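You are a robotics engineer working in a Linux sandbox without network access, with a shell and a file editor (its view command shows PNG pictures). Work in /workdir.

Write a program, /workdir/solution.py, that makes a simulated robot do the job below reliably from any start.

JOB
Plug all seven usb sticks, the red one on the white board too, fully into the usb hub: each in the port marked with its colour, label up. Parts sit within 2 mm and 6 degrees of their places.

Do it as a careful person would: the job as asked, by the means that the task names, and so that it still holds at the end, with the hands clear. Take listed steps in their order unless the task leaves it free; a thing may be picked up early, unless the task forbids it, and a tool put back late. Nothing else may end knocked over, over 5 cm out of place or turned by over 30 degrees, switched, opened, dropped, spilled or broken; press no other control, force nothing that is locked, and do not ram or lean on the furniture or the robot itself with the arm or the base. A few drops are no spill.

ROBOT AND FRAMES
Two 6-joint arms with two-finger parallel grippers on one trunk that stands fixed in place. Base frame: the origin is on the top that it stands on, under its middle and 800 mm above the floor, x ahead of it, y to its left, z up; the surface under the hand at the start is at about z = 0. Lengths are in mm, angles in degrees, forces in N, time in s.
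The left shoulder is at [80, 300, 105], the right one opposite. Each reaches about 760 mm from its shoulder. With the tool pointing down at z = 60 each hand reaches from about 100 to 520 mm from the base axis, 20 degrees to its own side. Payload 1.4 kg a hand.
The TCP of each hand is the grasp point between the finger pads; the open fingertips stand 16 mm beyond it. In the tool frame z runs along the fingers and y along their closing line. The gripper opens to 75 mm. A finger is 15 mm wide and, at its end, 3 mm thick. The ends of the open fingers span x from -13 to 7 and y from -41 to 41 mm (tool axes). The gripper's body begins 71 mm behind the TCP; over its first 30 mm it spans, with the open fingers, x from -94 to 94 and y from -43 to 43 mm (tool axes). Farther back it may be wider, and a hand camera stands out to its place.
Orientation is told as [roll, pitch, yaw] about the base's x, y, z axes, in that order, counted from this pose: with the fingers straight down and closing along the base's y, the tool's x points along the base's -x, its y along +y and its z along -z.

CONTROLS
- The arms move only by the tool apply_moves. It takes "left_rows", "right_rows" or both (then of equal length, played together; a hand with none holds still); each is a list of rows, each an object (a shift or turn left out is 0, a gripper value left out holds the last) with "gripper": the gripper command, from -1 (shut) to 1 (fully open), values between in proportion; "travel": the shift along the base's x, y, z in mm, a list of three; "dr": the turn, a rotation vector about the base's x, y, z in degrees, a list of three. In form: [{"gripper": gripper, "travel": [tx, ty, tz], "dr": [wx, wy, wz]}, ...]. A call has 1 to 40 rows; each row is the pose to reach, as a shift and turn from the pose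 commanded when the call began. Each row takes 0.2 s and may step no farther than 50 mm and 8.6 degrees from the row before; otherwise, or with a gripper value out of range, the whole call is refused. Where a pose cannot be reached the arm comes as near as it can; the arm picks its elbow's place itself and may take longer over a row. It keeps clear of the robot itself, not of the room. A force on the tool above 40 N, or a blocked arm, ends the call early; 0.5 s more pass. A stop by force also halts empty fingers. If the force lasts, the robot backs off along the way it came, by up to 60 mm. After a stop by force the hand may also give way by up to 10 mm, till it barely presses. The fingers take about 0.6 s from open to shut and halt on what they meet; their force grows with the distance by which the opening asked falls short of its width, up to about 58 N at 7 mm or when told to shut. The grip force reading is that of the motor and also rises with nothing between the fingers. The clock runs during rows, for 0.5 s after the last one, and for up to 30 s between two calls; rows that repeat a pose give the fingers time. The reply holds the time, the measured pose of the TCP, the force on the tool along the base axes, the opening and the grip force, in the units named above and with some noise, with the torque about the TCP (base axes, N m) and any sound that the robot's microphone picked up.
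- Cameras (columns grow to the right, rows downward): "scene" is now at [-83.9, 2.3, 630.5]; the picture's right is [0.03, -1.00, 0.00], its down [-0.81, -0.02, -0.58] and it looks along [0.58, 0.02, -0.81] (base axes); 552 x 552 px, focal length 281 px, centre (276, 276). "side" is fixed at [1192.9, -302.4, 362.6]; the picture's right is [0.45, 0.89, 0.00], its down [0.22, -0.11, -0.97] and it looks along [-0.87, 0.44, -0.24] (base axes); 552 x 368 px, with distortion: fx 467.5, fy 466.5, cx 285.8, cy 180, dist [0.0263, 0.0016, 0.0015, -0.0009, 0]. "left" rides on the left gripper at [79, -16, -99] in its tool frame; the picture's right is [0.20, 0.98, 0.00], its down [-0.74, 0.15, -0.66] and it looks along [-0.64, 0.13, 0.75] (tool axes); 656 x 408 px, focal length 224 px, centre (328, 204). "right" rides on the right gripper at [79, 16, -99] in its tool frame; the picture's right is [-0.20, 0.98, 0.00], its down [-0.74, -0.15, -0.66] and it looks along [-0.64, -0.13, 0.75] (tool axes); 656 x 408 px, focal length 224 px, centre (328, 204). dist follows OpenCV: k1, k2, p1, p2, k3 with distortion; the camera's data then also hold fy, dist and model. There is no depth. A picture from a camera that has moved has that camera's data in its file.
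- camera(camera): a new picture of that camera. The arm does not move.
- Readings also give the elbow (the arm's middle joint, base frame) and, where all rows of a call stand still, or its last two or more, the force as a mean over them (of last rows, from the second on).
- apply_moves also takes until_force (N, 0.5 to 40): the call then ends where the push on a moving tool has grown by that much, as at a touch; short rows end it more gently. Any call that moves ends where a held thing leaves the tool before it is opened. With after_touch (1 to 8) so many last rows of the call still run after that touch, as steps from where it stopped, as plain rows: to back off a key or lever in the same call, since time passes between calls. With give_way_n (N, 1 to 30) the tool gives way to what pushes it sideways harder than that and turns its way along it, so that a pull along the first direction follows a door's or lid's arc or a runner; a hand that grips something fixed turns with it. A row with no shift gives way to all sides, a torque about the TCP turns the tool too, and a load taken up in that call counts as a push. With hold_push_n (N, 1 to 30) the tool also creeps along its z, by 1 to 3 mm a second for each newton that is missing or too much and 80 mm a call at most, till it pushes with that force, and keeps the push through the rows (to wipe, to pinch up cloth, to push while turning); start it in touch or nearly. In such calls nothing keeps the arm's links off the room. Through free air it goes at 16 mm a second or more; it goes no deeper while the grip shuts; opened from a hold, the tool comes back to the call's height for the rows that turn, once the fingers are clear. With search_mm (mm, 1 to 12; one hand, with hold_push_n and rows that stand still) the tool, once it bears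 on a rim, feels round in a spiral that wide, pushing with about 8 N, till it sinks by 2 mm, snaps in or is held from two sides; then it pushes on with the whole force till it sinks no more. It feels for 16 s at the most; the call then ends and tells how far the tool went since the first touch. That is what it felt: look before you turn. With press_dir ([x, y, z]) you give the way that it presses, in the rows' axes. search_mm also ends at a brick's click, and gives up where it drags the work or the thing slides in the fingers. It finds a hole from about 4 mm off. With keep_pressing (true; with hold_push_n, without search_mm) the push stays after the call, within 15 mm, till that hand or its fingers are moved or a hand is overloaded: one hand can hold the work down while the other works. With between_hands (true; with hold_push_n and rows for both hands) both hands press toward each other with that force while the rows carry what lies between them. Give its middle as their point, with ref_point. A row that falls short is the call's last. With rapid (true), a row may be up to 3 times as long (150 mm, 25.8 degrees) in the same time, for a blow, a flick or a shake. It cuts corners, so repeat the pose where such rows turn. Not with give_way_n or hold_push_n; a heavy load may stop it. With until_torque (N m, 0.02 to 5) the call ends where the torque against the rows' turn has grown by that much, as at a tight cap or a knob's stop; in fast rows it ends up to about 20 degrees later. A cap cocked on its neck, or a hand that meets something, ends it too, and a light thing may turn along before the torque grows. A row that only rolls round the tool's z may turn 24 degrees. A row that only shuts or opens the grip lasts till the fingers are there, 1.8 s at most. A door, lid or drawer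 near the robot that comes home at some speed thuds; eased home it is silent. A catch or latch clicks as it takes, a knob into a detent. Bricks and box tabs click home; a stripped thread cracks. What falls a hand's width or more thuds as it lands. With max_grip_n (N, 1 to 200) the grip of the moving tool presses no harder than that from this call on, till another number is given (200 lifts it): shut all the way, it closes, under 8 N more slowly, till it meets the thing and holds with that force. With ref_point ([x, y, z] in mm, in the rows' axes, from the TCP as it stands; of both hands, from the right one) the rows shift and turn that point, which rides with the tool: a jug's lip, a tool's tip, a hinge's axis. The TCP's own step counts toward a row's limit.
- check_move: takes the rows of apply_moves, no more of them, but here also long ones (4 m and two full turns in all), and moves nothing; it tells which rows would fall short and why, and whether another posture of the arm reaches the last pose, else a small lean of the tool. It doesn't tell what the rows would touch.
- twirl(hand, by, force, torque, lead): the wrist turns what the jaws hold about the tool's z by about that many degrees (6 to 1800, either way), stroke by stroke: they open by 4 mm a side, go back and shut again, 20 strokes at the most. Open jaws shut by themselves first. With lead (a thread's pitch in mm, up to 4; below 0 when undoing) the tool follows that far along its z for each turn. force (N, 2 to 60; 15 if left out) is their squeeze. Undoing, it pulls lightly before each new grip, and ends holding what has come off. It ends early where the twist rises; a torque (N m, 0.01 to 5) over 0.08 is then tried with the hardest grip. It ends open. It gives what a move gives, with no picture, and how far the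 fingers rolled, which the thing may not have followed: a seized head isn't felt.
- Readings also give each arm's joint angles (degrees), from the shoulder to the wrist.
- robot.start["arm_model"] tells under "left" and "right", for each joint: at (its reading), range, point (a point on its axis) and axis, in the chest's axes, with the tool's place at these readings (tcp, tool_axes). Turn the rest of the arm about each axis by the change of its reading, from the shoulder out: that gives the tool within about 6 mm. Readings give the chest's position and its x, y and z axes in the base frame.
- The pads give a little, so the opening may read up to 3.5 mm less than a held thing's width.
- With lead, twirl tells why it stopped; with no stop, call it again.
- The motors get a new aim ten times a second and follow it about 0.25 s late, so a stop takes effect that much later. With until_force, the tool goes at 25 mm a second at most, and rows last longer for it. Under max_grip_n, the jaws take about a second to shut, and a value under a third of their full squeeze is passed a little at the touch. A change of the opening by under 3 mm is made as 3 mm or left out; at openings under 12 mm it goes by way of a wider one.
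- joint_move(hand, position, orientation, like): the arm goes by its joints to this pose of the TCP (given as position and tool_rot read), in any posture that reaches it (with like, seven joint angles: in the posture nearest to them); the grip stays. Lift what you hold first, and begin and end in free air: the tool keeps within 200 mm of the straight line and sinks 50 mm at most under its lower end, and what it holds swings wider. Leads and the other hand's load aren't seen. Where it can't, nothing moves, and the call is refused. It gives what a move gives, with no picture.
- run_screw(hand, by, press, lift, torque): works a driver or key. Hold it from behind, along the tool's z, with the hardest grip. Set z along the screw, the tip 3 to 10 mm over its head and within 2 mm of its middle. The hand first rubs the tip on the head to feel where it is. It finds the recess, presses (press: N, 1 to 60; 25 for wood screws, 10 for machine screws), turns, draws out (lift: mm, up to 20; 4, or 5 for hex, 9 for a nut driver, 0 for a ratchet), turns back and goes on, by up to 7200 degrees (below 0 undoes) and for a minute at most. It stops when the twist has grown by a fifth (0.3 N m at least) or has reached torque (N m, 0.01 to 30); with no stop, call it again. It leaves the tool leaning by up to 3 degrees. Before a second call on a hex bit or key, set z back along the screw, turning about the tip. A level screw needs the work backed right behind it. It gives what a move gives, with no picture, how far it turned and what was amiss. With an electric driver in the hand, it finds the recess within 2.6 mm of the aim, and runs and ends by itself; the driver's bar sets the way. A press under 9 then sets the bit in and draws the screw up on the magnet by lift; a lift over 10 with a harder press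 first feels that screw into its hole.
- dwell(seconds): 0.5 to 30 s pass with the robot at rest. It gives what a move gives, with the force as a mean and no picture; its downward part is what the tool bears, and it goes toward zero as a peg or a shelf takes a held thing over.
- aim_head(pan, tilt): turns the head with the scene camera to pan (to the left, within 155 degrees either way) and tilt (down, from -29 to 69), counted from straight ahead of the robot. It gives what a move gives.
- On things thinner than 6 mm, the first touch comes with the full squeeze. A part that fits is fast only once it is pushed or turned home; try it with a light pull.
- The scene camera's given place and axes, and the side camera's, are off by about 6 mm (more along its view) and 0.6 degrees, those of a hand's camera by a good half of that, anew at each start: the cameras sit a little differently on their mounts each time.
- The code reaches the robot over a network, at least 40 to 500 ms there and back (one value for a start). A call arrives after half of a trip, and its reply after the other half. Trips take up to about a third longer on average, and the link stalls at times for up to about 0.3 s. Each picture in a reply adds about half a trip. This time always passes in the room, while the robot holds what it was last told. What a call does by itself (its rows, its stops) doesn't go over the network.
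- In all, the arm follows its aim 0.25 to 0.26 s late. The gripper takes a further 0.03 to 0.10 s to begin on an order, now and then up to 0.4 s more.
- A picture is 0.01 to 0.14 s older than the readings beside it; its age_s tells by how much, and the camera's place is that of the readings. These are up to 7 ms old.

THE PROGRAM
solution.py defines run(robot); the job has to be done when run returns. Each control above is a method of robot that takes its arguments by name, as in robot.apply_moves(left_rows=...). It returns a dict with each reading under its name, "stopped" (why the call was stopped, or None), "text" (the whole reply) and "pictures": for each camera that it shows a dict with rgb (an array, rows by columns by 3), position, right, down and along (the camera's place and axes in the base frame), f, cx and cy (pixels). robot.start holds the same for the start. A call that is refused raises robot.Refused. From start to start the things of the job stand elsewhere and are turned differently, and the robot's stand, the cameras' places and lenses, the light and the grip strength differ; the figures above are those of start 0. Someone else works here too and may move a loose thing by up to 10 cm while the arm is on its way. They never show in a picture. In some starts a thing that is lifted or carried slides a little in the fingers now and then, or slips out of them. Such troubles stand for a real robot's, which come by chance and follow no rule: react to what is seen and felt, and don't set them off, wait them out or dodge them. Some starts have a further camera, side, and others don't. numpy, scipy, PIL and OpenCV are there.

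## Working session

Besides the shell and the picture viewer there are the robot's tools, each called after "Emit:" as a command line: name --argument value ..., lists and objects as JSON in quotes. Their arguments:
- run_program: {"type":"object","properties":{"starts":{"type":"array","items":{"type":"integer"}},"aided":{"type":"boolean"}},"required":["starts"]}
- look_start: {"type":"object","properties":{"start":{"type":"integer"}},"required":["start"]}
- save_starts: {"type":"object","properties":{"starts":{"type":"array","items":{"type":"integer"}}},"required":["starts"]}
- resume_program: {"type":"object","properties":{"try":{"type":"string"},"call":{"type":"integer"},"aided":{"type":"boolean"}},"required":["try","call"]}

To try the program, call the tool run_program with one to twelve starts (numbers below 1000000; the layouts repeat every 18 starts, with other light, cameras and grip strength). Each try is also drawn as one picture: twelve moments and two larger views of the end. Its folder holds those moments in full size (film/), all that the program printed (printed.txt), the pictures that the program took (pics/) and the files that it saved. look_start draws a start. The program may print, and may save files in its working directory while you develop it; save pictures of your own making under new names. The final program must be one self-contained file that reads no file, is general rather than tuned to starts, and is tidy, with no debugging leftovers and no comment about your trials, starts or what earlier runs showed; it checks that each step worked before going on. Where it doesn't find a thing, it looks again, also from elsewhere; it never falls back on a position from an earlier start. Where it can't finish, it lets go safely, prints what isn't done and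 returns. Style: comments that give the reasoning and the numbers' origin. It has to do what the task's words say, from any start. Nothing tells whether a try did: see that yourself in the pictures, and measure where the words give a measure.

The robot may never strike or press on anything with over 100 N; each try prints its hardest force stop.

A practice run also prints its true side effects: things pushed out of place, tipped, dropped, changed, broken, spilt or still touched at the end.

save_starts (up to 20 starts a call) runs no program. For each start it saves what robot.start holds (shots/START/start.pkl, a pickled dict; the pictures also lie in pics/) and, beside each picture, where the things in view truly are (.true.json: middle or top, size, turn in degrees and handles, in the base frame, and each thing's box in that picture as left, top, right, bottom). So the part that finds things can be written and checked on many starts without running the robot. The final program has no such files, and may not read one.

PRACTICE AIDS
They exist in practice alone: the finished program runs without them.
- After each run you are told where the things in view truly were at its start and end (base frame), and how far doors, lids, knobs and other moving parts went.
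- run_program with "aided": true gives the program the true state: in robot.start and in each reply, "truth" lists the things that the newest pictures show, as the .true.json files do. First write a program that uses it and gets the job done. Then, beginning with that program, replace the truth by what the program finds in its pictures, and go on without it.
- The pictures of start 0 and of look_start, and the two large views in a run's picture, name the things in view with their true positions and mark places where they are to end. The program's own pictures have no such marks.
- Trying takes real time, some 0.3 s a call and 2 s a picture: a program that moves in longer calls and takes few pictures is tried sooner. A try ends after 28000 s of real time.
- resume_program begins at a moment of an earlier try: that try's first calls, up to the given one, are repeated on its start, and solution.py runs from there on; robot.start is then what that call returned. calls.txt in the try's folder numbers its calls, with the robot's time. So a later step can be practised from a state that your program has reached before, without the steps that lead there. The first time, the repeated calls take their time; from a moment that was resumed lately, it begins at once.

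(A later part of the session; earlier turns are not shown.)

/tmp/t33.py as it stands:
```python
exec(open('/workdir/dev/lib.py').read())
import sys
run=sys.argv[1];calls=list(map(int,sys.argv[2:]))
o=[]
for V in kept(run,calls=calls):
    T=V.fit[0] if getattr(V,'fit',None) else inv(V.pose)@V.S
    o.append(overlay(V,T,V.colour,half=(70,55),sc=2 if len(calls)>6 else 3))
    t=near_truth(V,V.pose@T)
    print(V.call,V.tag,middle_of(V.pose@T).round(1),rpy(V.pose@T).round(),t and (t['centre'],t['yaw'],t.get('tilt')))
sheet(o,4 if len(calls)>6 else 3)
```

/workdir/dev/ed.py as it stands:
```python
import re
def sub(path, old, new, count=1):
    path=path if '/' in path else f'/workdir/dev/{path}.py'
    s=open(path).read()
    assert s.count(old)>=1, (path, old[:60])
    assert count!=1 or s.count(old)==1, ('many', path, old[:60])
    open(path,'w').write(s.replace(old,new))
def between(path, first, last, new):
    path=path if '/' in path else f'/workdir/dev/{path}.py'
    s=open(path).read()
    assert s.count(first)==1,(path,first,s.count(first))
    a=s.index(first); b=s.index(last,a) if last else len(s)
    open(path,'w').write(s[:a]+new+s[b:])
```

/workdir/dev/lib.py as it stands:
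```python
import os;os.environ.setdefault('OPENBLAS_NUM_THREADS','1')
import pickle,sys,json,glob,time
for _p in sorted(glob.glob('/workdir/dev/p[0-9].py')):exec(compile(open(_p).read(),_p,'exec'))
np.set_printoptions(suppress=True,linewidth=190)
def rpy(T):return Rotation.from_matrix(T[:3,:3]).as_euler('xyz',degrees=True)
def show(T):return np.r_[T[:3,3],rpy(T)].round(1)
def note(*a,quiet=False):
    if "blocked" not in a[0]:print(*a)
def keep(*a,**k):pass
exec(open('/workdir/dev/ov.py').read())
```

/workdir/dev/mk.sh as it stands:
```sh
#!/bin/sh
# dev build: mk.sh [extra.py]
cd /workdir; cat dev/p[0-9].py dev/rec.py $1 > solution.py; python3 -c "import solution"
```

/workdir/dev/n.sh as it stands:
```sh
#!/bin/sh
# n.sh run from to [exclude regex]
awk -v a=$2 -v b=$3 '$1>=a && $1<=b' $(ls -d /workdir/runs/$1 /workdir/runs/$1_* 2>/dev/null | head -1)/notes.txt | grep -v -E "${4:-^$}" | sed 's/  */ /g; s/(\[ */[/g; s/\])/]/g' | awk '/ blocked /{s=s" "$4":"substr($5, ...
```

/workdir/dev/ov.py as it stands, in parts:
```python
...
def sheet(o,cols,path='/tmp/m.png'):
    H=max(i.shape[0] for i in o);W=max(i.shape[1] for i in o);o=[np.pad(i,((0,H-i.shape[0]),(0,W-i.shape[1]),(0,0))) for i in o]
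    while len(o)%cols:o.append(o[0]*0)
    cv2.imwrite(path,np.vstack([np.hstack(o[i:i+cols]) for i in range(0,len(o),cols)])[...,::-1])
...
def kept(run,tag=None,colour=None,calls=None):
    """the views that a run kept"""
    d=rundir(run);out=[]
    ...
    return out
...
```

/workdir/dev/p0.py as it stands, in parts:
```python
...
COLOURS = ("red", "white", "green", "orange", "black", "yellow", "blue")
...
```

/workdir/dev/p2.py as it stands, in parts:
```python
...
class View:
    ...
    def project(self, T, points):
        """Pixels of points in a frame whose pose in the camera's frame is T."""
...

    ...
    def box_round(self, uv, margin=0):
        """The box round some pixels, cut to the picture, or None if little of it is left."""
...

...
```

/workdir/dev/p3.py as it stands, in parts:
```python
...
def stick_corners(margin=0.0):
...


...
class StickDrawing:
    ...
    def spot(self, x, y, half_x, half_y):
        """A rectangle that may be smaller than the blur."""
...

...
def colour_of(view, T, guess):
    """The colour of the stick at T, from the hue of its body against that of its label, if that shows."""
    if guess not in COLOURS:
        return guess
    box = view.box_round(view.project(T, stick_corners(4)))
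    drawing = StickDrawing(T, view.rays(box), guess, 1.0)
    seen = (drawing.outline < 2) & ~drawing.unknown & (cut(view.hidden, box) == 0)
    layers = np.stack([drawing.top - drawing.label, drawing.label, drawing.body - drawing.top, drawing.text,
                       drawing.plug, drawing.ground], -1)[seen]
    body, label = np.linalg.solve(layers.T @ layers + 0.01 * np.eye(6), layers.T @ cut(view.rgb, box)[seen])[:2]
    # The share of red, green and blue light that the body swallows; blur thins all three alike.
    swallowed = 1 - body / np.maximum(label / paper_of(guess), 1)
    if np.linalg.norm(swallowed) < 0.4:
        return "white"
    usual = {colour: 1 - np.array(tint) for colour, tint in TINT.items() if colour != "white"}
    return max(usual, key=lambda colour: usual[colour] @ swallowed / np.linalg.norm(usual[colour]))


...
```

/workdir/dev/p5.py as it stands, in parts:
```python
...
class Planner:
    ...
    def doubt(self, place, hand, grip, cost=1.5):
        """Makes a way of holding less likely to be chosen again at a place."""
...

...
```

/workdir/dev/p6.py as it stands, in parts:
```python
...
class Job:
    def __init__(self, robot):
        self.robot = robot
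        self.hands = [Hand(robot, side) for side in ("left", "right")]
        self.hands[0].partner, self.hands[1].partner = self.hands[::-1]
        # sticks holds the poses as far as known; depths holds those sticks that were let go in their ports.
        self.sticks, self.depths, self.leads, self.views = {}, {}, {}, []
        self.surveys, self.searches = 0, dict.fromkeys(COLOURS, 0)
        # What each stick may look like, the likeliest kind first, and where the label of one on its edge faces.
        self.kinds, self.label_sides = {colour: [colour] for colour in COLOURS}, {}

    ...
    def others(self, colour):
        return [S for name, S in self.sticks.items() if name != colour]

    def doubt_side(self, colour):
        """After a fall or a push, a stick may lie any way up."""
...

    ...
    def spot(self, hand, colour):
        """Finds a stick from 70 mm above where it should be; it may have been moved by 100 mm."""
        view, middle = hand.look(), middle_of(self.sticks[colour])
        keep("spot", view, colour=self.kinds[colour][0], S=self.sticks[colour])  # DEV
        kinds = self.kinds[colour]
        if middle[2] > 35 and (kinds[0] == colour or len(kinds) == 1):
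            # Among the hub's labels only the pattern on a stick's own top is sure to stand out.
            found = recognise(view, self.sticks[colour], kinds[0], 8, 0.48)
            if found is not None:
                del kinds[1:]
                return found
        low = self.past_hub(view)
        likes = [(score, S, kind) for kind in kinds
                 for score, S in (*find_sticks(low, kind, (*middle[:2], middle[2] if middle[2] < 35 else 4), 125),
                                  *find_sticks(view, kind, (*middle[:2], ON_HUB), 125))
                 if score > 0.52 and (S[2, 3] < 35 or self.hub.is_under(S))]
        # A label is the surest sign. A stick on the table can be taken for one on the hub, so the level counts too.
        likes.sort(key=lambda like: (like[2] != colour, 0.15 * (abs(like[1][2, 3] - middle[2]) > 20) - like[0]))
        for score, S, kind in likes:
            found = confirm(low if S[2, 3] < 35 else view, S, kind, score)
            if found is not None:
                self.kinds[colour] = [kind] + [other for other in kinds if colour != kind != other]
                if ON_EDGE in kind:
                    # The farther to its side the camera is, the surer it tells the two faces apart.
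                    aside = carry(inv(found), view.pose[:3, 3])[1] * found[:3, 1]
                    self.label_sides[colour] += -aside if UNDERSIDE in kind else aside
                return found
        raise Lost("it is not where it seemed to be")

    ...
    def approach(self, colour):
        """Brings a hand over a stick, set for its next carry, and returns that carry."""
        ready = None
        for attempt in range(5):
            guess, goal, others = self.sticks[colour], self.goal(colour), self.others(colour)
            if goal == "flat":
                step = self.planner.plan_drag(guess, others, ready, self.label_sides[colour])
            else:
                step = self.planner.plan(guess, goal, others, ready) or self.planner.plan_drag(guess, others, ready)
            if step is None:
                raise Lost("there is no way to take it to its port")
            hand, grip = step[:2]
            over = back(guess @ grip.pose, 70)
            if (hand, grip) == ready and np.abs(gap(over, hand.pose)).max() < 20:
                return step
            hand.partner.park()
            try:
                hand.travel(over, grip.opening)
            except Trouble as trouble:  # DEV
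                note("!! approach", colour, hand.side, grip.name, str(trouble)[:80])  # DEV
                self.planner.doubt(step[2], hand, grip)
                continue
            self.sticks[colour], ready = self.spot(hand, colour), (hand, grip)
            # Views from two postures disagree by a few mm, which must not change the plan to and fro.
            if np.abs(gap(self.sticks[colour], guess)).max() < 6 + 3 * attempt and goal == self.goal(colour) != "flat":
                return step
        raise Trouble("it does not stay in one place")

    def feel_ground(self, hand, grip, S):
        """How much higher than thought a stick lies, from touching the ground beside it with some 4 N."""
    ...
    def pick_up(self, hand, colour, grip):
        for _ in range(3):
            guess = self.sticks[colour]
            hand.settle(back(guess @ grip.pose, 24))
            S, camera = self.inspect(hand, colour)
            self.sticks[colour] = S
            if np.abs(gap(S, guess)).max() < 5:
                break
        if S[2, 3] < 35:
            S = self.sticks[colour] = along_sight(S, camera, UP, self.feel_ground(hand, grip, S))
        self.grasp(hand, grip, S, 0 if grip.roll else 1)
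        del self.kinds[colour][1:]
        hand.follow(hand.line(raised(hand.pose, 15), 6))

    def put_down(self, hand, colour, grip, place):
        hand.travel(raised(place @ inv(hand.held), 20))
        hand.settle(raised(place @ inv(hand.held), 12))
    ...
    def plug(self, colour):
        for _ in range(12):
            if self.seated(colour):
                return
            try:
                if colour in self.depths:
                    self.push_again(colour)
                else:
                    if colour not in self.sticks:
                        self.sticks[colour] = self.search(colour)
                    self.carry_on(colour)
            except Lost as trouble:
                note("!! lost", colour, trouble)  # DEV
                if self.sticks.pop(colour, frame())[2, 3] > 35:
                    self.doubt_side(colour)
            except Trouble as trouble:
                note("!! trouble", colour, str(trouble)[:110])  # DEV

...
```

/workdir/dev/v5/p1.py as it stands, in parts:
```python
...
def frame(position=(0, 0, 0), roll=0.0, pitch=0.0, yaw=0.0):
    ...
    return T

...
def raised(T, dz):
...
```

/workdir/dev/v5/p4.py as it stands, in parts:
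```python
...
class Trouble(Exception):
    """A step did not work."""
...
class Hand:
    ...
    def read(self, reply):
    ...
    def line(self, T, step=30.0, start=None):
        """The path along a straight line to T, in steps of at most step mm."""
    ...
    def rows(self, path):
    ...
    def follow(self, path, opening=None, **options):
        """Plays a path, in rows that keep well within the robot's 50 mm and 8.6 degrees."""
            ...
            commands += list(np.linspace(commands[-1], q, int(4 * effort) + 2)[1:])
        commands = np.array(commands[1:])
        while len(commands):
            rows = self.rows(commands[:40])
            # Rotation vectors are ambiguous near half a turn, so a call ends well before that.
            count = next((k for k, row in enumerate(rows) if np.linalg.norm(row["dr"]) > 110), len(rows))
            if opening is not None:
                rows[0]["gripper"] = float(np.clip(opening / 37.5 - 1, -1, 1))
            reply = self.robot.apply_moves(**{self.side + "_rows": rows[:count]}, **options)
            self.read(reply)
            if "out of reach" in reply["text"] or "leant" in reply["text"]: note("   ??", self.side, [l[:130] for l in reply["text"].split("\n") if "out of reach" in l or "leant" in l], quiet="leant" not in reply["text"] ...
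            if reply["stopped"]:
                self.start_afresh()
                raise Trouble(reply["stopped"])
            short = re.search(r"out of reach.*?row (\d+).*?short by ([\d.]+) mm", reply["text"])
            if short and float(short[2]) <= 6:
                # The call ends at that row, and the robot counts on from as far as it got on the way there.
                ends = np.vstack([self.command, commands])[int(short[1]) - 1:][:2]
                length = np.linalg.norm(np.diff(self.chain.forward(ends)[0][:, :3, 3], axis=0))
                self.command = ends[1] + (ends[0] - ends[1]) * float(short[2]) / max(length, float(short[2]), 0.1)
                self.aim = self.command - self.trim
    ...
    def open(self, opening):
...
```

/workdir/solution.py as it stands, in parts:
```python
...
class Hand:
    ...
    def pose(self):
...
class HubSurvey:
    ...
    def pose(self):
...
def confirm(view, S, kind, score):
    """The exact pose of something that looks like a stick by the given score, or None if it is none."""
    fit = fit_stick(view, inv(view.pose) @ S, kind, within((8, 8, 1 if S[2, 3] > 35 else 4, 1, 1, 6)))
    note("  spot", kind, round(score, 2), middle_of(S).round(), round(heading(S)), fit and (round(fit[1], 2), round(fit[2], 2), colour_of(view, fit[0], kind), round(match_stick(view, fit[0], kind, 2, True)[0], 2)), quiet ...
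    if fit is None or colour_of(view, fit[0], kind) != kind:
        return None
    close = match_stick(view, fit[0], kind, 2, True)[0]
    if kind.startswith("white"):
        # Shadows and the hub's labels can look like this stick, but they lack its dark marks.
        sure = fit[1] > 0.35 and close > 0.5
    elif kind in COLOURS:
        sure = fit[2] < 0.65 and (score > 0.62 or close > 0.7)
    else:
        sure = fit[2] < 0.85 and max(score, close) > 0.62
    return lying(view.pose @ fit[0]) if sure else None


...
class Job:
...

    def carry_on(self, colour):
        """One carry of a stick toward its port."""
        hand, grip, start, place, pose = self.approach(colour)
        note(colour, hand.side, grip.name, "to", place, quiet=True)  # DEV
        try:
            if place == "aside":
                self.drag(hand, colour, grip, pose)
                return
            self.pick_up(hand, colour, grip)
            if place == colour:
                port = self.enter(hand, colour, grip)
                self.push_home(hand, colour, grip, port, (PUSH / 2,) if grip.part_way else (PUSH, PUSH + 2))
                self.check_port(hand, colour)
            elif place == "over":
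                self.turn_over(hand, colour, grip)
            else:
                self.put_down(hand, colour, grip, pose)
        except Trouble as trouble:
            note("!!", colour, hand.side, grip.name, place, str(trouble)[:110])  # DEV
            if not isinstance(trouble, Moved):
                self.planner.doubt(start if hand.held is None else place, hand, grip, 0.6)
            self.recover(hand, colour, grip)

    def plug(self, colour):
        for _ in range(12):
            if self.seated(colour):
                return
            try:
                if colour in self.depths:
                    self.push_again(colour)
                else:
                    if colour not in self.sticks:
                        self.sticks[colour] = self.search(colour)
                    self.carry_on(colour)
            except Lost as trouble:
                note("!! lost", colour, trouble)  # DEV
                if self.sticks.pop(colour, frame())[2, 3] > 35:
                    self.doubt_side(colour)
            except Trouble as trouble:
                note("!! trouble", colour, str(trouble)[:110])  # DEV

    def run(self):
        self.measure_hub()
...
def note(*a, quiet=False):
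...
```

```bash
cd /workdir; cat dev/ov.py; W=170 dev/n.sh 030_start183 64 102 'cal |leads|blocked| spot ' ; echo; W=170 dev/n.sh 030_start183 232 252 'cal |leads|blocked| spot '; python3 /tmp/t33.py 030_start183 83 100 102 252
```

```text
def crop(im,uv,half=(80,70),sc=3):
    u,v=np.round(uv).astype(int);i=cv2.copyMakeBorder(np.clip(im,0,255).astype(np.uint8),200,200,200,200,0)
    return cv2.resize(i[v+200-half[1]:v+200+half[1],u+200-half[0]:u+200+half[0]],None,fx=sc,fy=sc,interpolation=cv2.INTER_CUBIC)
def sheet(o,cols,path='/tmp/m.png'):
    H=max(i.shape[0] for i in o);W=max(i.shape[1] for i in o);o=[np.pad(i,((0,H-i.shape[0]),(0,W-i.shape[1]),(0,0))) for i in o]
    while len(o)%cols:o.append(o[0]*0)
    cv2.imwrite(path,np.vstack([np.hstack(o[i:i+cols]) for i in range(0,len(o),cols)])[...,::-1])
class Replay:
    """stands in for the robot when going through a log"""
    def __init__(s,L):s.start=L[0][2];s.pic=None
    def camera(s,camera):return s.pic
def views(run,tags=None):
    if '_' not in run:run+='_*'
    """yields (tag,hand,view) for every hand picture, with the calibration redone"""
    L=pickle.load(open(glob.glob(f'/workdir/runs/{run}/log.pkl')[0],'rb'));rb=Replay(L);hands=[Hand(rb,s) for s in('left','right')]
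    p=rb.start['pictures']['scene'];hub=HubSurvey(hands,*find_hub(View(p,camera_pose(p))));out=[];n0={}
    for n,k,o in L[1:]:
        if 'left_position' in o:
            for h in hands:h.read(o)
        if n.startswith('camera') and k['camera']!='scene':
            h=hands[k['camera']=='right'];rb.pic=o;V=h.look();V.tool=h.pose;V.opening=h.opening;V.cam=h.camera_in_tool();V.q=h.q;V.side=h.side
            if n.endswith(':cal'):hub.sight(h,V,20 if h.side in n0 else 35);n0[h.side]=1
            else:out.append((n[7:],V))
    return out,hub,hands
def loadD():
    D=pickle.load(open('/tmp/D.pkl','rb'))
    def mk(d):
        V=View.__new__(View);V.__dict__.update(d);V.rgb=V.rgb.astype(np.float32);return V
    for s in D:D[s]['views']=[mk(d) for d in D[s]['views']];D[s]['scene']=mk(D[s]['scene'])
    return D
def tpose(t):return frame(t['centre'],yaw=t['yaw']+180)@frame((-STICK_MIDDLE,0,0))
def rundir(run):
    return glob.glob('/workdir/runs/'+(run if '_' in run else run+'_*'))[0]
def kept(run,tag=None,colour=None,calls=None):
    """the views that a run kept"""
    d=rundir(run);out=[]
    for k in pickle.load(open(d+'/kept.pkl','rb')):
        if tag and k['tag'] not in tag or colour and k.get('colour')!=colour or calls and k['call'] not in calls:continue
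        V=View.__new__(View);V.__dict__.update(k);V.hidden=cv2.imdecode(k['hidden'],0);V.run=run
        V.file=PICS.setdefault(d,picmap(d) if d not in PICS else None)[k['call']];V.rgb=cv2.imread(V.file)[...,::-1].astype(np.float32);out.append(V)
    return out
PICS={}
def picmap(d):
    L=pickle.load(open(d+'/log.pkl','rb'));calls=[o['call'] for n,k,o in L if n=='camera']
    files=sorted((f for f in glob.glob(d+'/pics/*.png') if not os.path.basename(f).startswith('000_')),key=lambda f:int(os.path.basename(f).split('_')[0]))
    return dict(zip(calls,files))
def overlay(V,T,colour,half=(60,60),sc=3,gamma=.7,draw=True):
    uv=V.project(T,(-15,0,0));im=crop(255*(np.clip(V.rgb,0,255)/255)**gamma,uv,half,sc).copy();o=np.round(uv)-half
    if draw:
        for (x0,x1,hw,z) in((-BODY_LENGTH,0,BODY_HALF_WIDTH,4),(0,PLUG_LENGTH,PLUG_HALF_WIDTH,1.9),(LABEL_X-13.3,LABEL_X+13.3,6.8,4)):
            for p in(V.project(T,[(x0,hw,z),(x1,hw,z),(x1,-hw,z),(x0,-hw,z)])-o+.5)*sc-.5:cv2.circle(im,tuple(np.round(p).astype(int).tolist()),1,(255,0,255),-1)
    cv2.putText(im,str(getattr(V,'call','')),(3,14),0,.5,(255,255,0));return im
def near_truth(V,S):
    t=[x for x in V.truth or [] if x['name']=='usb stick'];return min(t,key=lambda x:np.linalg.norm(x['centre']-middle_of(S))) if t else None
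def calviews(run):
    """the calibration views of a run, per hand, as (hand, [views])"""
    d=rundir(run);L=pickle.load(open(d+'/log.pkl','rb'));rb=Replay(L);hands=[Hand(rb,s) for s in('left','right')];pm=picmap(d);out={h:[] for h in hands};scenes=[]
    for n,k,o in L[1:]:
        if 'left_position' in o:
            for h in hands:h.read(o)
        if n=='camera':
            o['pictures'][k['camera']]['rgb']=cv2.imread(pm[o['call']])[...,::-1]
            if k['camera']=='scene':
                p=o['pictures']['scene'];scenes.append(View(p,camera_pose(p)))
                if out[hands[1]]:break
            else:
                h=hands[k['camera']=='right'];rb.pic=o;V=h.look();V.q=h.q;V.reply=o;V.opening=h.opening;out[h].append(V)
    return out,scenes[0],rb
 64 230 white right (0, -8, 0) to 2
 67 235 inspect white 0.65 ((0.48), [-0.1, 0.9, -0.7, 0.2, 1.9, -0. ])
 68 239 ground 5 -2.5 z 4.0 [-0.3 0.7 0.7]
 73 246 grasp [ 1.9 -0.3 -0.2 -0. -0. -0.2] 18.6 [-0.8 -0.1 1.1]
 78 254 load white 0.46 None ((0.4), [0.2, -0. , 0. , 0. , 0.6, -0.7])
 78 254 hub (0.8, [0.5, 1.1, -1.4], [0.4, 0.1, 0.1])
 79 258 set [-0.1 -0.4 -1.7 -0.2 0.4 -0. ] [2.6 1.9 2.6]
 81 261 plan [('right', (-90, 28, 0), 'over')]
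 83 268 inspect white 0.75 ((0.33), [1.3, 0.8, -0.1, -0.4, -0.7, 0.9])
 83 268 white right (-90, 28, 0) to over
 87 275 inspect white 0.65 ((0.35), [0.4, 0. , 0.2, 1.3, -1. , 0.1])
 91 283 grasp [-1.8 0.7 -1.2 -0.4 -0.2 0. ] 55.8 [ 0. -0.3 0.7]
 97 299 set [-0.2 -0.6 -1.9 -0.4 0.3 -0.1] [-0.6 1.4 3. ]
 100 311 plan [('left', (0, -8, 0), 'white')]
 102 318 inspect white 0.23 None
 102 318 !! lost white it is not where it seemed to be

 232 854 green right (0, -8, 0) to 2
 234 858 inspect green 0.7 ((0.28), [0.6, 0. , 0.4, 0.4, 1.1, 0.3])
 235 862 ground 5 0.2 z 0.9 [1.7 0.5 2.1]
 240 869 grasp [-1.4 -0.9 0.2 0.1 -0. -0.2] 18.6 [0.8 1. 0.4]
 247 885 load green 0.47 None ((0.39), [-0. , 0.4, -0.3, 0. , 0.7, -0.1])
 247 885 hub (0.9, [0.5, 0.6, -1.9], [0.4, -0.2, 0. ])
 248 889 set [ 0.3 0.6 -19.6 -1.5 1.2 -0.2] [-0.9 -1.7 12.2]
 250 891 plan [('right', (-90, 28, 0), 'over')]
 252 899 inspect green 0.36 None
 252 899 !! lost green it is not where it seemed to be
 252 899 plan [('right', (0, -8, 0), [-119.0, 60.0], ('right', (-90, 28, 0), 'over')]
83 spot [296.7  -8.3  50.3] [-0.  0. 58.] ([288.0, 0.0, 50.0], -119.0, 0)
83 inspect [296.9  -6.9  49.9] [-0. -1. 59.] ([288.0, 0.0, 50.0], -119.0, 0)
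102 spot [297.1  -6.6  50.3] [-0.  0. 59.] ([290.0, -1.0, 56.0], -120.0, 90)
102 inspect [297.1  -6.6  50.3] [-0.  0. 59.] ([290.0, -1.0, 56.0], -120.0, 90)
252 spot [296.7  -8.3  50.2] [ 0.  0. 58.] ([291.0, 0.0, 56.0], -119.0, 90)
252 inspect [296.7  -8.3  50.2] [ 0.  0. 58.] ([291.0, 0.0, 56.0], -119.0, 90)
```

View /tmp/m.png

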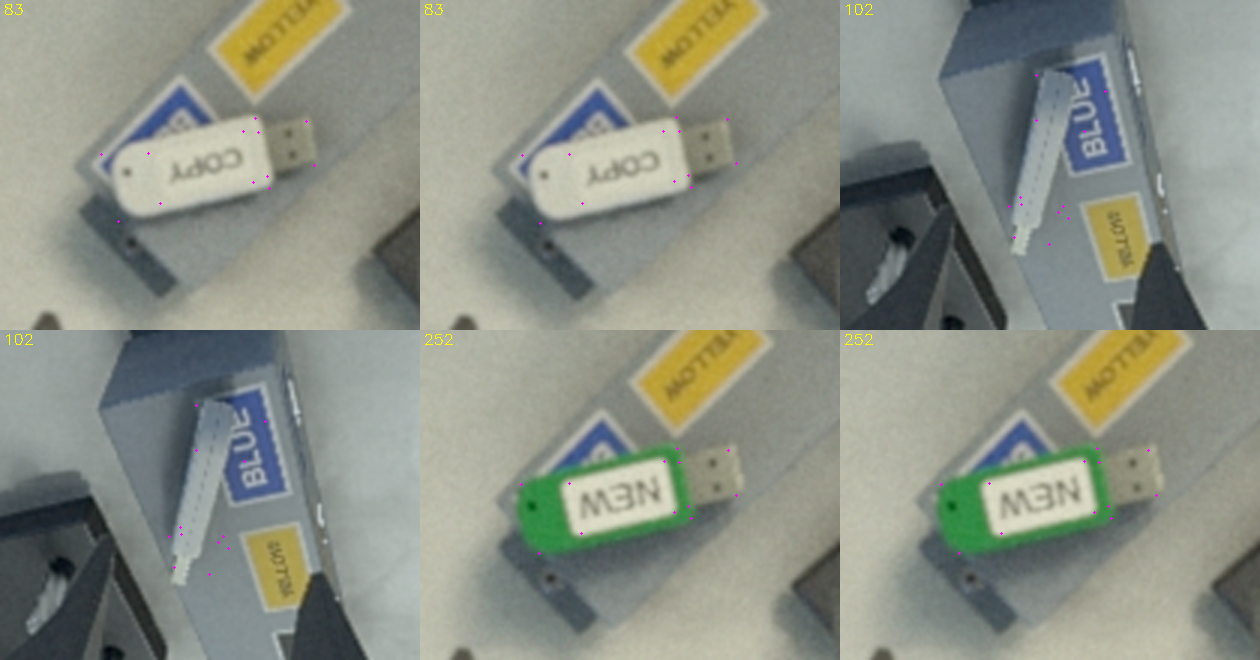

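```bash
cd /workdir; for r in 184 189 191; do echo == $r; W=150 dev/n.sh 030_start$r 0 9999 'hub |cal |leads|blocked|ground|inspect|load|depth|touch|swept|pushed|grasp| spot |plan ' | awk '!/lost white/' | awk '{k=$3 $4 $5; if(k!=p)print; p=k}' | head -24; done; echo == 183;  W=150 dev/n.sh 030_start183 365 9999 'hub |cal |leads|blocked|ground|inspect|load|depth|touch|swept|pushed|grasp|plan |green' | head -30
```

```text
== 184
 62 224 todo ['white', 'green', 'black'] {'white': 1, 'green': 2, 'black': 1}
 65 262 white right (0, -8, 0) to 3
 81 301 set [-0. -1. -0.3 -0.1 0.1 -0.1] [ 0.5 -0.6 1.2]
 85 311 white right (-90, 28, 0) to over
 97 340 set [-1.4 -1.6 -2.4 -0.4 0.8 0.2] [-1.1 -0.8 1.7]
 102 355 drag right ('poke', -20, 300, 0, -8) [ 10. -23. 0.] [-16. -16. -16.]
 104 371 drag left ('poke', -20, 30, 0, -8) [ 23. -10. -0.] [60. 60. 60.]
 145 564 drag right ('poke', -20, 330, -45, 0) [-9. 23. 0.] [60. 60. 60.]
 151 631 drag left ('poke', -20, 30, 0, -8) [-22. 13. -0.] [60. 60. 60.]
 234 1041 green right (0, -8, 0) to 3
 238 1050 !! green right (0, -8, 0) 3 it is no longer under the hand
 246 1065 green right (0, -8, 0) to 3
 263 1105 set [ -1.4 -0.3 -17.8 -1.4 1.6 0.3] [-1.8 -1.7 16.5]
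 267 1117 !! lost green it is not where it seemed to be
 385 1677 black right (0, -8, 0) to 3
 401 1715 set [ -0.3 0.7 -18.2 -1.2 1. 0.3] [-1.4 -0.1 18.3]
 405 1727 !! lost black it is not where it seemed to be
 495 2162 ?? off right [ 1.4 0.8 4.5 0.2 -0.4 -0.2]
 499 2175 !! trouble black it does not stay in one place
 502 2189 black right (0, -8, 0) to 3
== 189
 60 225 todo ['white', 'green', 'black'] {'white': 1, 'green': 1, 'black': 2}
 66 280 white right (0, -8, 0) to 26
 80 315 set [ 0.6 -0.1 -0.3 -0.2 0.1 -0. ] [ 0.1 -0.1 0.5]
 84 328 white right (-90, 28, 0) to over
 95 357 set [-0.9 -0.4 -2.8 0.1 0.7 -0.4] [-0.8 0.5 1. ]
 100 372 drag right ('poke', -20, 30, 0, -8) [-13. -22. 0.] [-8. -8. -8.]
 110 444 ?? off right [ 0.3 -0.5 4.2 -0.2 -0.5 0. ]
 141 555 drag left ('poke', -20, 60, 0, -8) [ 22. -13. 0.] [60. 60. 60.]
 143 592 drag right ('poke', -20, 90, 0, -8) [-13. -22. -0.] [60. 60. 60.]
 150 637 drag left ('poke', -20, 60, 0, -8) [-22. -13. -0.] [60. 57. 46.]
 191 844 drag right ('poke', -20, 210, 0, -35) [13. 22. 0.] [60. 60. 60.]
 192 859 ?? off right [ 1.1 0.1 5.1 -0.5 -0.4 0.1]
 236 1052 green right (0, -8, 0) to 26
 252 1092 set [ -0.5 -0.2 -17.4 -1.5 1.3 0.1] [-0.5 -0.9 12.9]
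 256 1104 green right (-90, 28, 0) to over
 268 1134 set [-0.7 -0.2 -2. -0.2 0.5 -0.1] [ 0.7 -0.3 1.5]
 273 1150 !! lost green it is not where it seemed to be
 274 1182 !! approach green right (0, -8, 0) stopped in row 1 (right hand): the held thing left the tool; the commanded pose 
 277 1189 !! lost green it is not where it seemed to be
 307 1329 drag right ('poke', -20, 270, 0, -8) [23. -9. 0.] [ 8. 9. 14.]
 318 1398 !! trouble green it does not stay in one place
 318 1398 drag right ('poke', -20, 300, 0, -8) [ 23. -11. 0.] [12. 11. 15.]
 321 1415 !! lost green there is no way to take it to its port
 321 1415 drag right ('poke', -20, 240, 0, -35) [ -3. -25. -0.] [60. 60. 60.]
== 191
 59 206 todo ['red', 'white'] {'white': 2}
 61 245 red left (0, 18, 0) to 136
 76 281 set [ 0.3 0.1 -1.3 0.1 -0. -0.3] [0.1 0.4 2.7]
 80 290 red left (0, -14, 16) to red
 100 338 red in 12.5 left
 103 351 white left (0, -8, 0) to 81
 121 390 set [ 0.3 -0.7 -0.9 0.4 0.2 -0. ] [ 0.4 -0.1 1. ]
 125 402 white left (90, 28, 0) to over
 137 429 set [-0.9 1. -2.5 0.1 0.6 0.4] [-0.1 -1.4 1.2]
 152 463 set [-0.3 0.4 1. 0. 0.1 0.1] [ 0.4 0.6 -0.1]
 158 480 drag left ('poke', -20, 270, 0, -8) [-22. 12. 0.] [2. 2. 2.]
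 160 495 drag right ('poke', -20, 90, 0, -35) [ 23. -10. -0.] [60. 60. 60.]
 164 518 drag left ('poke', -20, 60, 0, -8) [-23. 10. 0.] [-11. 0. 12.]
== 183
 376 1418 spot black 0.8 [470. -42. 5.] 105 ((1.01), (0.25), 'black', 0.87)
 376 1418 black right (0, -8, 0) to 2
 392 1452 !! black right (0, -8, 0) 2 the hand does not get to its place
 396 1464 set [-0.3 -1. -1.2 -0.1 0. -0.1] [-5.2 -4.2 -1.8]
 402 1482 spot black 0.88 [472. -40. 0.] 105 ((0.8), (0.31), 'black', 0.89)
 402 1482 black right (180, -8, 0) to 8
 419 1521 !! black right (180, -8, 0) 8 the hand does not get to its place
 424 1535 set [-2.4 -0.3 -0.9 -0.1 0.4 0.3] [6.9 4.5 1.7]
 429 1551 spot black 0.85 [474. -39. 0.] 105 ((1.3), (0.24), 'black', 0.87)
 429 1551 black right (0, -8, 0) to 16
 447 1589 set [ -0. 0.1 -18. -1.1 1.4 0.1] [-0.8 0.3 10.9]
 453 1605 spot black 0.68 [297. 47. 50.] 120 ((1.56), (0.34), 'black', 0.89)
 455 1609 black left (-90, 28, 0) to over
 468 1636 set [-2.3 -0.7 -5.2 0. 1.1 0. ] [-0.4 -2.8 2. ]
 474 1657 black right (0, -8, 0) to black
 497 1710 black in 12.4 right
```

```bash
cd /workdir; for r in 199 217; do echo == $r; W=170 dev/n.sh 030_start$r 62 9999 'hub |cal |ground|inspect|load|depth|touch|swept|pushed|grasp| set ' | sed -n '/DROP/,$p' | head -32; done
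```

```text
== 199
 95 379 !! red left (0, 0, -31, -1) red DROP
 98 383 spot red underside 0.86 [159. 292. 5.] -30 ((0.49), (0.27), 'red underside', 0.93)
 BLOCKED  ((11.0),:((-2.0))left(180, ((11.0),:((-2.0))left(180, ((11.0),:((-2.0))left(0, ((11.0),:((-2.0))left(180, ((11.0),:((-2.0))left(0, ((11.0),:((-2.0))left(0, ((11
 99 413 drag left ('poke', -4, 120, 0, -8) [-1. 60. 0.] [-8. -2. 13.]
 102 429 spot red 0.63 [175. 284. -3.] -30 ((-0.0), (0.55), 'red', 0.53)
 BLOCKED  red:l(0,6,-16) ((12.0),:((-2.0))left(180, red:l(0,-14,31) red:l(0,-7,31) ((12.0),:((-2.0))left(0, ((12.0),:((-2.0))left(180, ((12.0),:((-2.0))left(0, ((12.0),:(
 102 429 !! lost red there is no way to take it to its port
 130 550 leads red [(0.21, 176.0, 283.0, -30), (0.05, 143.0, 314.0, 150), (0.0, 715.0, 201.0, -21)]
 130 550 !! lost red there is no way to take it to its port
 157 667 leads red [(1.03, 169.0, 299.0, -30), (0.11, 306.0, -29.0, -111), (0.0, 732.0, 209.0, -6)]
 BLOCKED  ((11.0),:((-2.0))left(180, ((11.0),:((-2.0))left(180, ((11.0),:((-2.0))left(180, ((11.0),:((-2.0))left(0, ((11.0),:((-2.0))left(0, ((11.0),:((-2.0))left(0, ((11
 157 667 drag left ('poke', -4, 120, 0, -8) [ 0. 60. -0.] [ 0. 10. 14.]
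 159 716 spot red 0.63 [175. 280. 4.] -30 ((-0.0), (0.54), 'red', 0.64)
 159 716 !! lost red there is no way to take it to its port
 187 826 leads red [(1.15, 169.0, 299.0, -30), (0.13, 328.0, 375.0, 126), (0.07, 305.0, -23.0, -114)]
 187 826 drag left ('poke', -4, 120, 0, -8) [ 0. 60. -0.] [ 0. 10. 14.]
 189 866 spot red 0.62 [176. 280. 4.] -30 ((-0.0), (0.6), 'red', 0.64)
 189 866 !! lost red there is no way to take it to its port
 189 866 !! lost red it is nowhere to be seen
 189 866 !! lost red it is nowhere to be seen
 189 866 !! lost red it is nowhere to be seen
 189 866 !! lost red it is nowhere to be seen
 189 866 !! lost red it is nowhere to be seen
 189 866 !! lost red it is nowhere to be seen
== 217
 98 308 !! red left (0, 0, -33.5, -1) red DROP
 101 311 spot red underside 0.69 [ 75. 344. 3.] 120 ((0.38), (0.63), 'red underside', 0.69)
 101 311 !! lost red there is no way to take it to its port
 129 401 leads red [(0.16, 79.0, 344.0, 120), (0.07, 306.0, -31.0, -114), (0.06, 720.0, 198.0, -21)]
 129 401 !! lost red there is no way to take it to its port
 129 401 plan [('left', (0, -8, 0), [-34.0, -90.0], ('left', (90, 28, 0), 'over')]
 132 440 !! lost red it is not where it seemed to be
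 132 440 !! lost red there is no way to take it to its port
 161 529 leads red [(0.12, 306.0, -31.0, -111), (0.11, 79.0, 342.0, 120), (0.04, 489.0, 463.0, -144)]
 BLOCKED  red:l(0,-8,0,
 161 529 plan [('left', (0, -8, 0), [-126.0, 45.0], ('left', (0, 3, -31, -1), 'red')]
 165 569 !! lost red it is not where it seemed to be
 165 569 !! lost red there is no way to take it to its port
 165 569 plan [('left', (180, -8, 0), [-126.0, 45.0], ('left', (0, 3, -31, -1), 'red')]
 169 588 !! lost red it is not where it seemed to be
 197 671 leads red [(0.14, 717.0, 199.0, -180), (0.14, 337.0, 364.0, -54), (0.14, 80.0, 343.0, 120)]
 197 671 !! lost red there is no way to take it to its port
 197 671 plan [('left', (0, -8, 0), [-126.0, 45.0], ('left', (0, 3, -31, -1), 'red')]
 200 708 !! lost red it is not where it seemed to be
 200 708 !! lost red there is no way to take it to its port
```

```bash
cd /workdir; cat > /tmp/t50.py <<'E'
exec(open('/workdir/dev/lib.py').read())
o=[]
for run,calls in (('030_start199',[98,102]),('030_start217',[101])):
    for V in kept(run,tag=['spot'],calls=calls):
        o.append(np.clip(255*(V.rgb/255)**.75,0,255).astype(np.uint8))
        print(run,V.call,[(t['centre'],t['yaw'],t.get('tilt')) for t in V.truth if t['name']=='usb stick'])
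sheet(o,2)
E
python3 /tmp/t50.py
```

```text
030_start199 98 [([167.0, 288.0, 4.0], 150.0, 180), ([387.0, 324.0, 4.0], 91.0, 0), ([257.0, -89.0, 4.0], 80.0, 0), ([313.0, -28.0, 4.0], 69.0, 0), ([277.0, -186.0, 4.0], -177.0, 0), ([411.0, 19.0, 4.0], -180.0, 0), ([367.0, -160.0, 4.0], 84.0, 0)]
030_start199 102 [([167.0, 288.0, 4.0], 150.0, 180), ([387.0, 324.0, 4.0], 91.0, 0), ([257.0, -89.0, 4.0], 80.0, 0), ([313.0, -28.0, 4.0], 69.0, 0), ([277.0, -186.0, 4.0], -177.0, 0), ([411.0, 19.0, 4.0], -180.0, 0), ([367.0, -160.0, 4.0], 84.0, 0)]
030_start217 101 [([81.0, 341.0, 4.0], -62.0, 180), ([387.0, 324.0, 4.0], 91.0, 0), ([257.0, -89.0, 4.0], 80.0, 0), ([313.0, -28.0, 4.0], 69.0, 0), ([277.0, -186.0, 4.0], -177.0, 0), ([411.0, 19.0, 4.0], -180.0, 0), ([367.0, -160.0, 4.0], 84.0, 0)]
```

View /tmp/m.png

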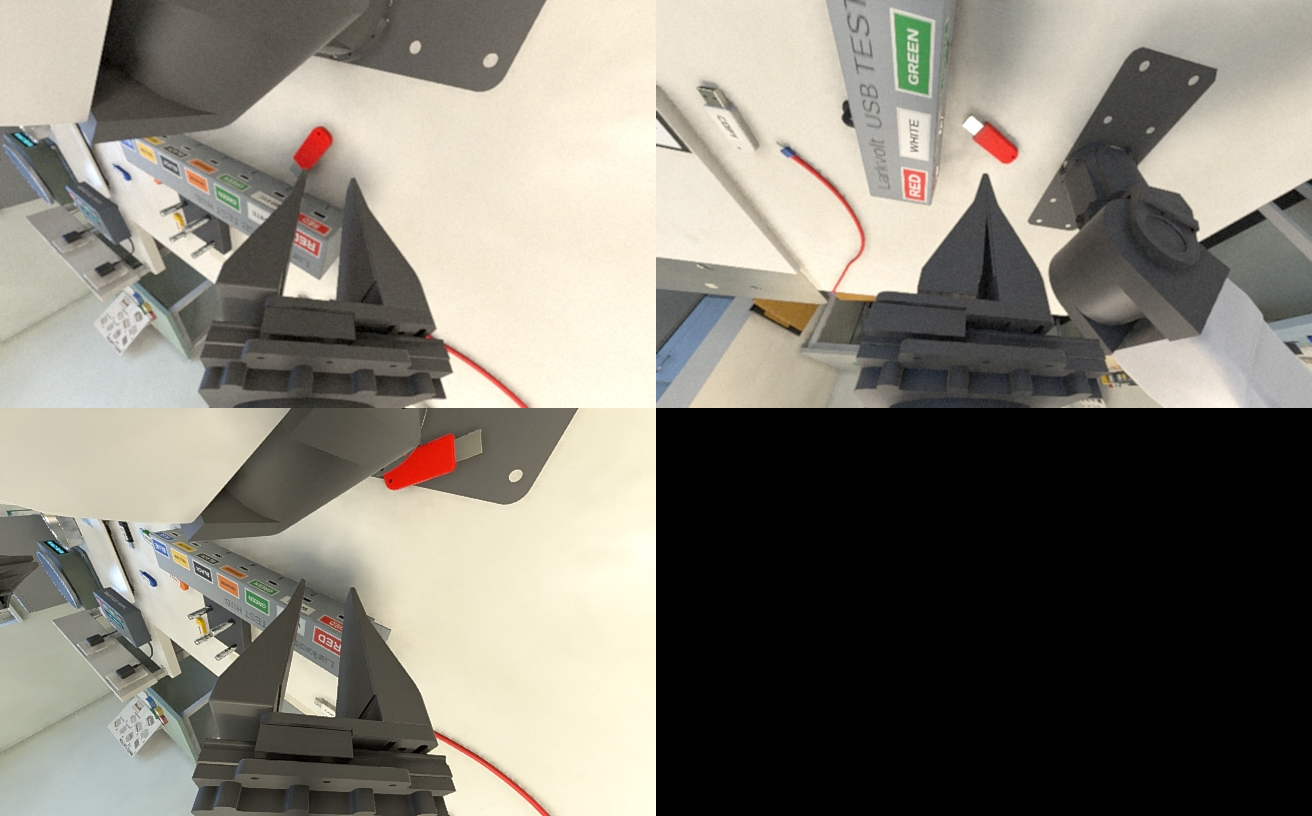

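```bash
cd /workdir; mkdir -p dev/v6; cp dev/p[0-9].py dev/v6/; cat > /tmp/e.py <<'E'
exec(open('/workdir/dev/ed.py').read())
sub('p3','''    if guess not in COLOURS:
        return guess
    box = view.box_round(view.project(T, stick_corners(4)))
''','''    box = view.box_round(view.project(T, stick_corners(4)))
    if guess not in COLOURS or box is None:
        return guess
''')
sub('p4','''            reply = self.robot.apply_moves(**{self.side + "_rows": rows[:count]}, **options)
''','''            try:
                reply = self.robot.apply_moves(**{self.side + "_rows": rows[:count]}, **options)
            except self.robot.Refused as refusal:
                raise Trouble(str(refusal)) from refusal
''')
sub('p6','''        self.sticks, self.depths, self.leads, self.views = {}, {}, {}, []
''','''        self.sticks, self.depths, self.leads, self.views = {}, {}, {}, []
        # Where a stick got lost from sight on the hub's top, that place counts as taken.
        self.strays = {}
''')
sub('p6','''        return [S for name, S in self.sticks.items() if name != colour]
''','''        return [S for name, S in (*self.sticks.items(), *self.strays.items()) if name != colour]
''')
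sub('p6','''        # A label is the surest sign. A stick on the table can be taken for one on the hub, so the level counts too.
        likes.sort(key=lambda like: (like[2] != colour, 0.15 * (abs(like[1][2, 3] - middle[2]) > 20) - like[0]))
''','''        # The white stick's lettering is a surer sign than its outline. A stick on the table can be taken for
        # one on the hub, so the level counts too.
        likes.sort(key=lambda like: 0.15 * (abs(like[1][2, 3] - middle[2]) > 20) - like[0] - (like[2] == "white"))
''')
sub('p6','''        del self.kinds[colour][1:]
        hand.follow(hand.line(raised(hand.pose, 15), 6))
''','''        del self.kinds[colour][1:]
        self.leads[colour] = []
        self.strays.pop(colour, None)
        hand.follow(hand.line(raised(hand.pose, 15), 6))
''')
sub('p6','''            self.sticks[colour], ready = self.spot(hand, colour), (hand, grip)
''','''            try:
                self.sticks[colour], ready = self.spot(hand, colour), (hand, grip)
            except Lost:
                # A second look at this place will then be taken from another side.
                self.planner.doubt(step[2], hand, grip)
                raise
''')
sub('p6','''                if self.sticks.pop(colour, frame())[2, 3] > 35:
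                    self.doubt_side(colour)
''','''                S = self.sticks.pop(colour, frame())
                if S[2, 3] > 35 and colour not in self.strays:
                    self.strays[colour] = self.sticks[colour] = S
                    self.doubt_side(colour)
''')
E
python3 /tmp/e.py; W=200 dev/n.sh 030_start191 150 9999 'hub |cal |ground|inspect|load|depth|touch|swept|pushed|grasp| set |blocked|plan' | head -24; python3 - <<'E'
import pickle
for k in pickle.load(open('/workdir/runs/030_start191/kept.pkl','rb')):
    if k['tag'] in('turn','spot') and 136<k['call']<165: print(k['call'],k['tag'],[(t['centre'],t['yaw'],t.get('tilt')) for t in k['truth'] if t['name']=='usb stick' and t['centre'][2]>30])
E
```

```text
 158 480 spot white 0.55 [262. 41. 2.] 174 ((0.31), (0.67), 'white', 0.42)
 158 480 spot white underside on edge 0.63 [196. 125. 48.] 90 ((5.92), (0.61), 'white underside on edge', 0.65)
 158 480 drag left ('poke', -20, 270, 0, -8) [-22. 12. 0.] [2. 2. 2.]
 160 495 spot white underside on edge 0.74 [190. 117. 50.] -90 ((-0.04), (0.67), 'white underside on edge', 0.72)
 160 495 spot white on edge 0.71 [190. 118. 50.] -90 ((-0.01), (0.67), 'white on edge', 0.7)
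 160 495 spot white underside on edge 0.67 [208. 39. 50.] 84 ((0.08), (0.72), 'white underside on edge', 0.68)
 160 495 spot white underside on edge 0.72 [290. 57. 6.] 0 ((-1.61), (0.46), 'white underside on edge', 0.71)
 160 495 spot white on edge 0.67 [294. 56. -0.] 0 ((-0.44), (0.44), 'white on edge', 0.66)
 160 495 spot white on edge 0.66 [241. 30. 3.] 90 ((3.64), (0.57), 'white on edge', 0.67)
 160 495 !! lost white there is no way to take it to its port
 160 495 drag right ('poke', -20, 90, 0, -35) [ 23. -10. -0.] [60. 60. 60.]
 164 518 spot white 0.65 [ 716. -232. 4.] 84 ((0.12), (0.28), 'white', 0.61)
 164 518 spot white 0.63 [ 657. -176. 3.] -90 ((0.08), (0.48), 'white', 0.5)
 164 518 spot white 0.62 [ 657. -158. 4.] 90 ((0.14), (0.57), 'white', 0.52)
 164 518 spot white underside 0.73 [ 714. -229. 4.] -90 ((0.16), (0.3), 'white underside', 0.72)
 164 518 spot white underside 0.67 [ 655. -155. 4.] 90 ((-0.05), (0.56), 'white underside', 0.65)
 164 518 spot white underside 0.67 [ 656. -177. 4.] -90 ((0.12), (0.44), 'white underside', 0.63)
 164 518 !! lost white it is not where it seemed to be
 164 518 drag left ('poke', -20, 60, 0, -8) [-23. 10. 0.] [-11. 0. 12.]
 167 536 spot white 0.55 [269. -47. 3.] -180 ((-0.0), (0.65), 'white', 0.31)
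 167 536 spot white underside on edge 0.7 [243. 12. 5.] 90 ((0.19), (0.5), 'white underside on edge', 0.67)
 167 536 spot white on edge 0.63 [243. 11. 5.] 90 ((-0.07), (0.5), 'white on edge', 0.62)
 167 536 spot white underside 0.6 [269. -47. 3.] -180 ((0.03), (0.65), 'white underside', 0.58)
 167 536 spot white on edge 0.56 [382. 108. 1.] -90 ((0.02), (0.51), 'white on edge', 0.56)
140 turn [([186.0, 121.0, 56.0], 89.0, 90)]
155 turn [([180.0, 121.0, 50.0], 91.0, 180)]
158 spot [([180.0, 121.0, 50.0], 91.0, 180)]
160 spot [([180.0, 121.0, 50.0], 91.0, 180)]
164 spot [([180.0, 121.0, 50.0], 91.0, 180)]
```

```bash
cd /workdir; cat > /tmp/e.py <<'E'
exec(open('/workdir/dev/ed.py').read())
sub('p6','''        sure = fit[1] > 0.35 and close > 0.5
''','''        sure = fit[1] > 0.35 and close > 0.5 and (kind == "white" or fit[1] < 1.5 and fit[2] < 0.6)
''')
sub('p6','''    def carry_on(self, colour):
''','''    def empty_hands(self):
        """A stick that can be brought nowhere is lowered till it touches something, and let go."""
        for hand in self.hands:
            if hand.held is not None:
                with contextlib.suppress(Trouble):
                    hand.follow(hand.line(raised(hand.pose, 12 - hand.pose[2, 3]), 10), until_force=8)
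                hand.open(40)

    def carry_on(self, colour):
''')
sub('p6','''                note("!! trouble", colour, str(trouble)[:110])  # DEV
''','''                note("!! trouble", colour, str(trouble)[:110])  # DEV
                self.empty_hands()
''')
E
python3 /tmp/e.py; dev/mk.sh; grep -c FORCE solution.py
```

```text
0
```

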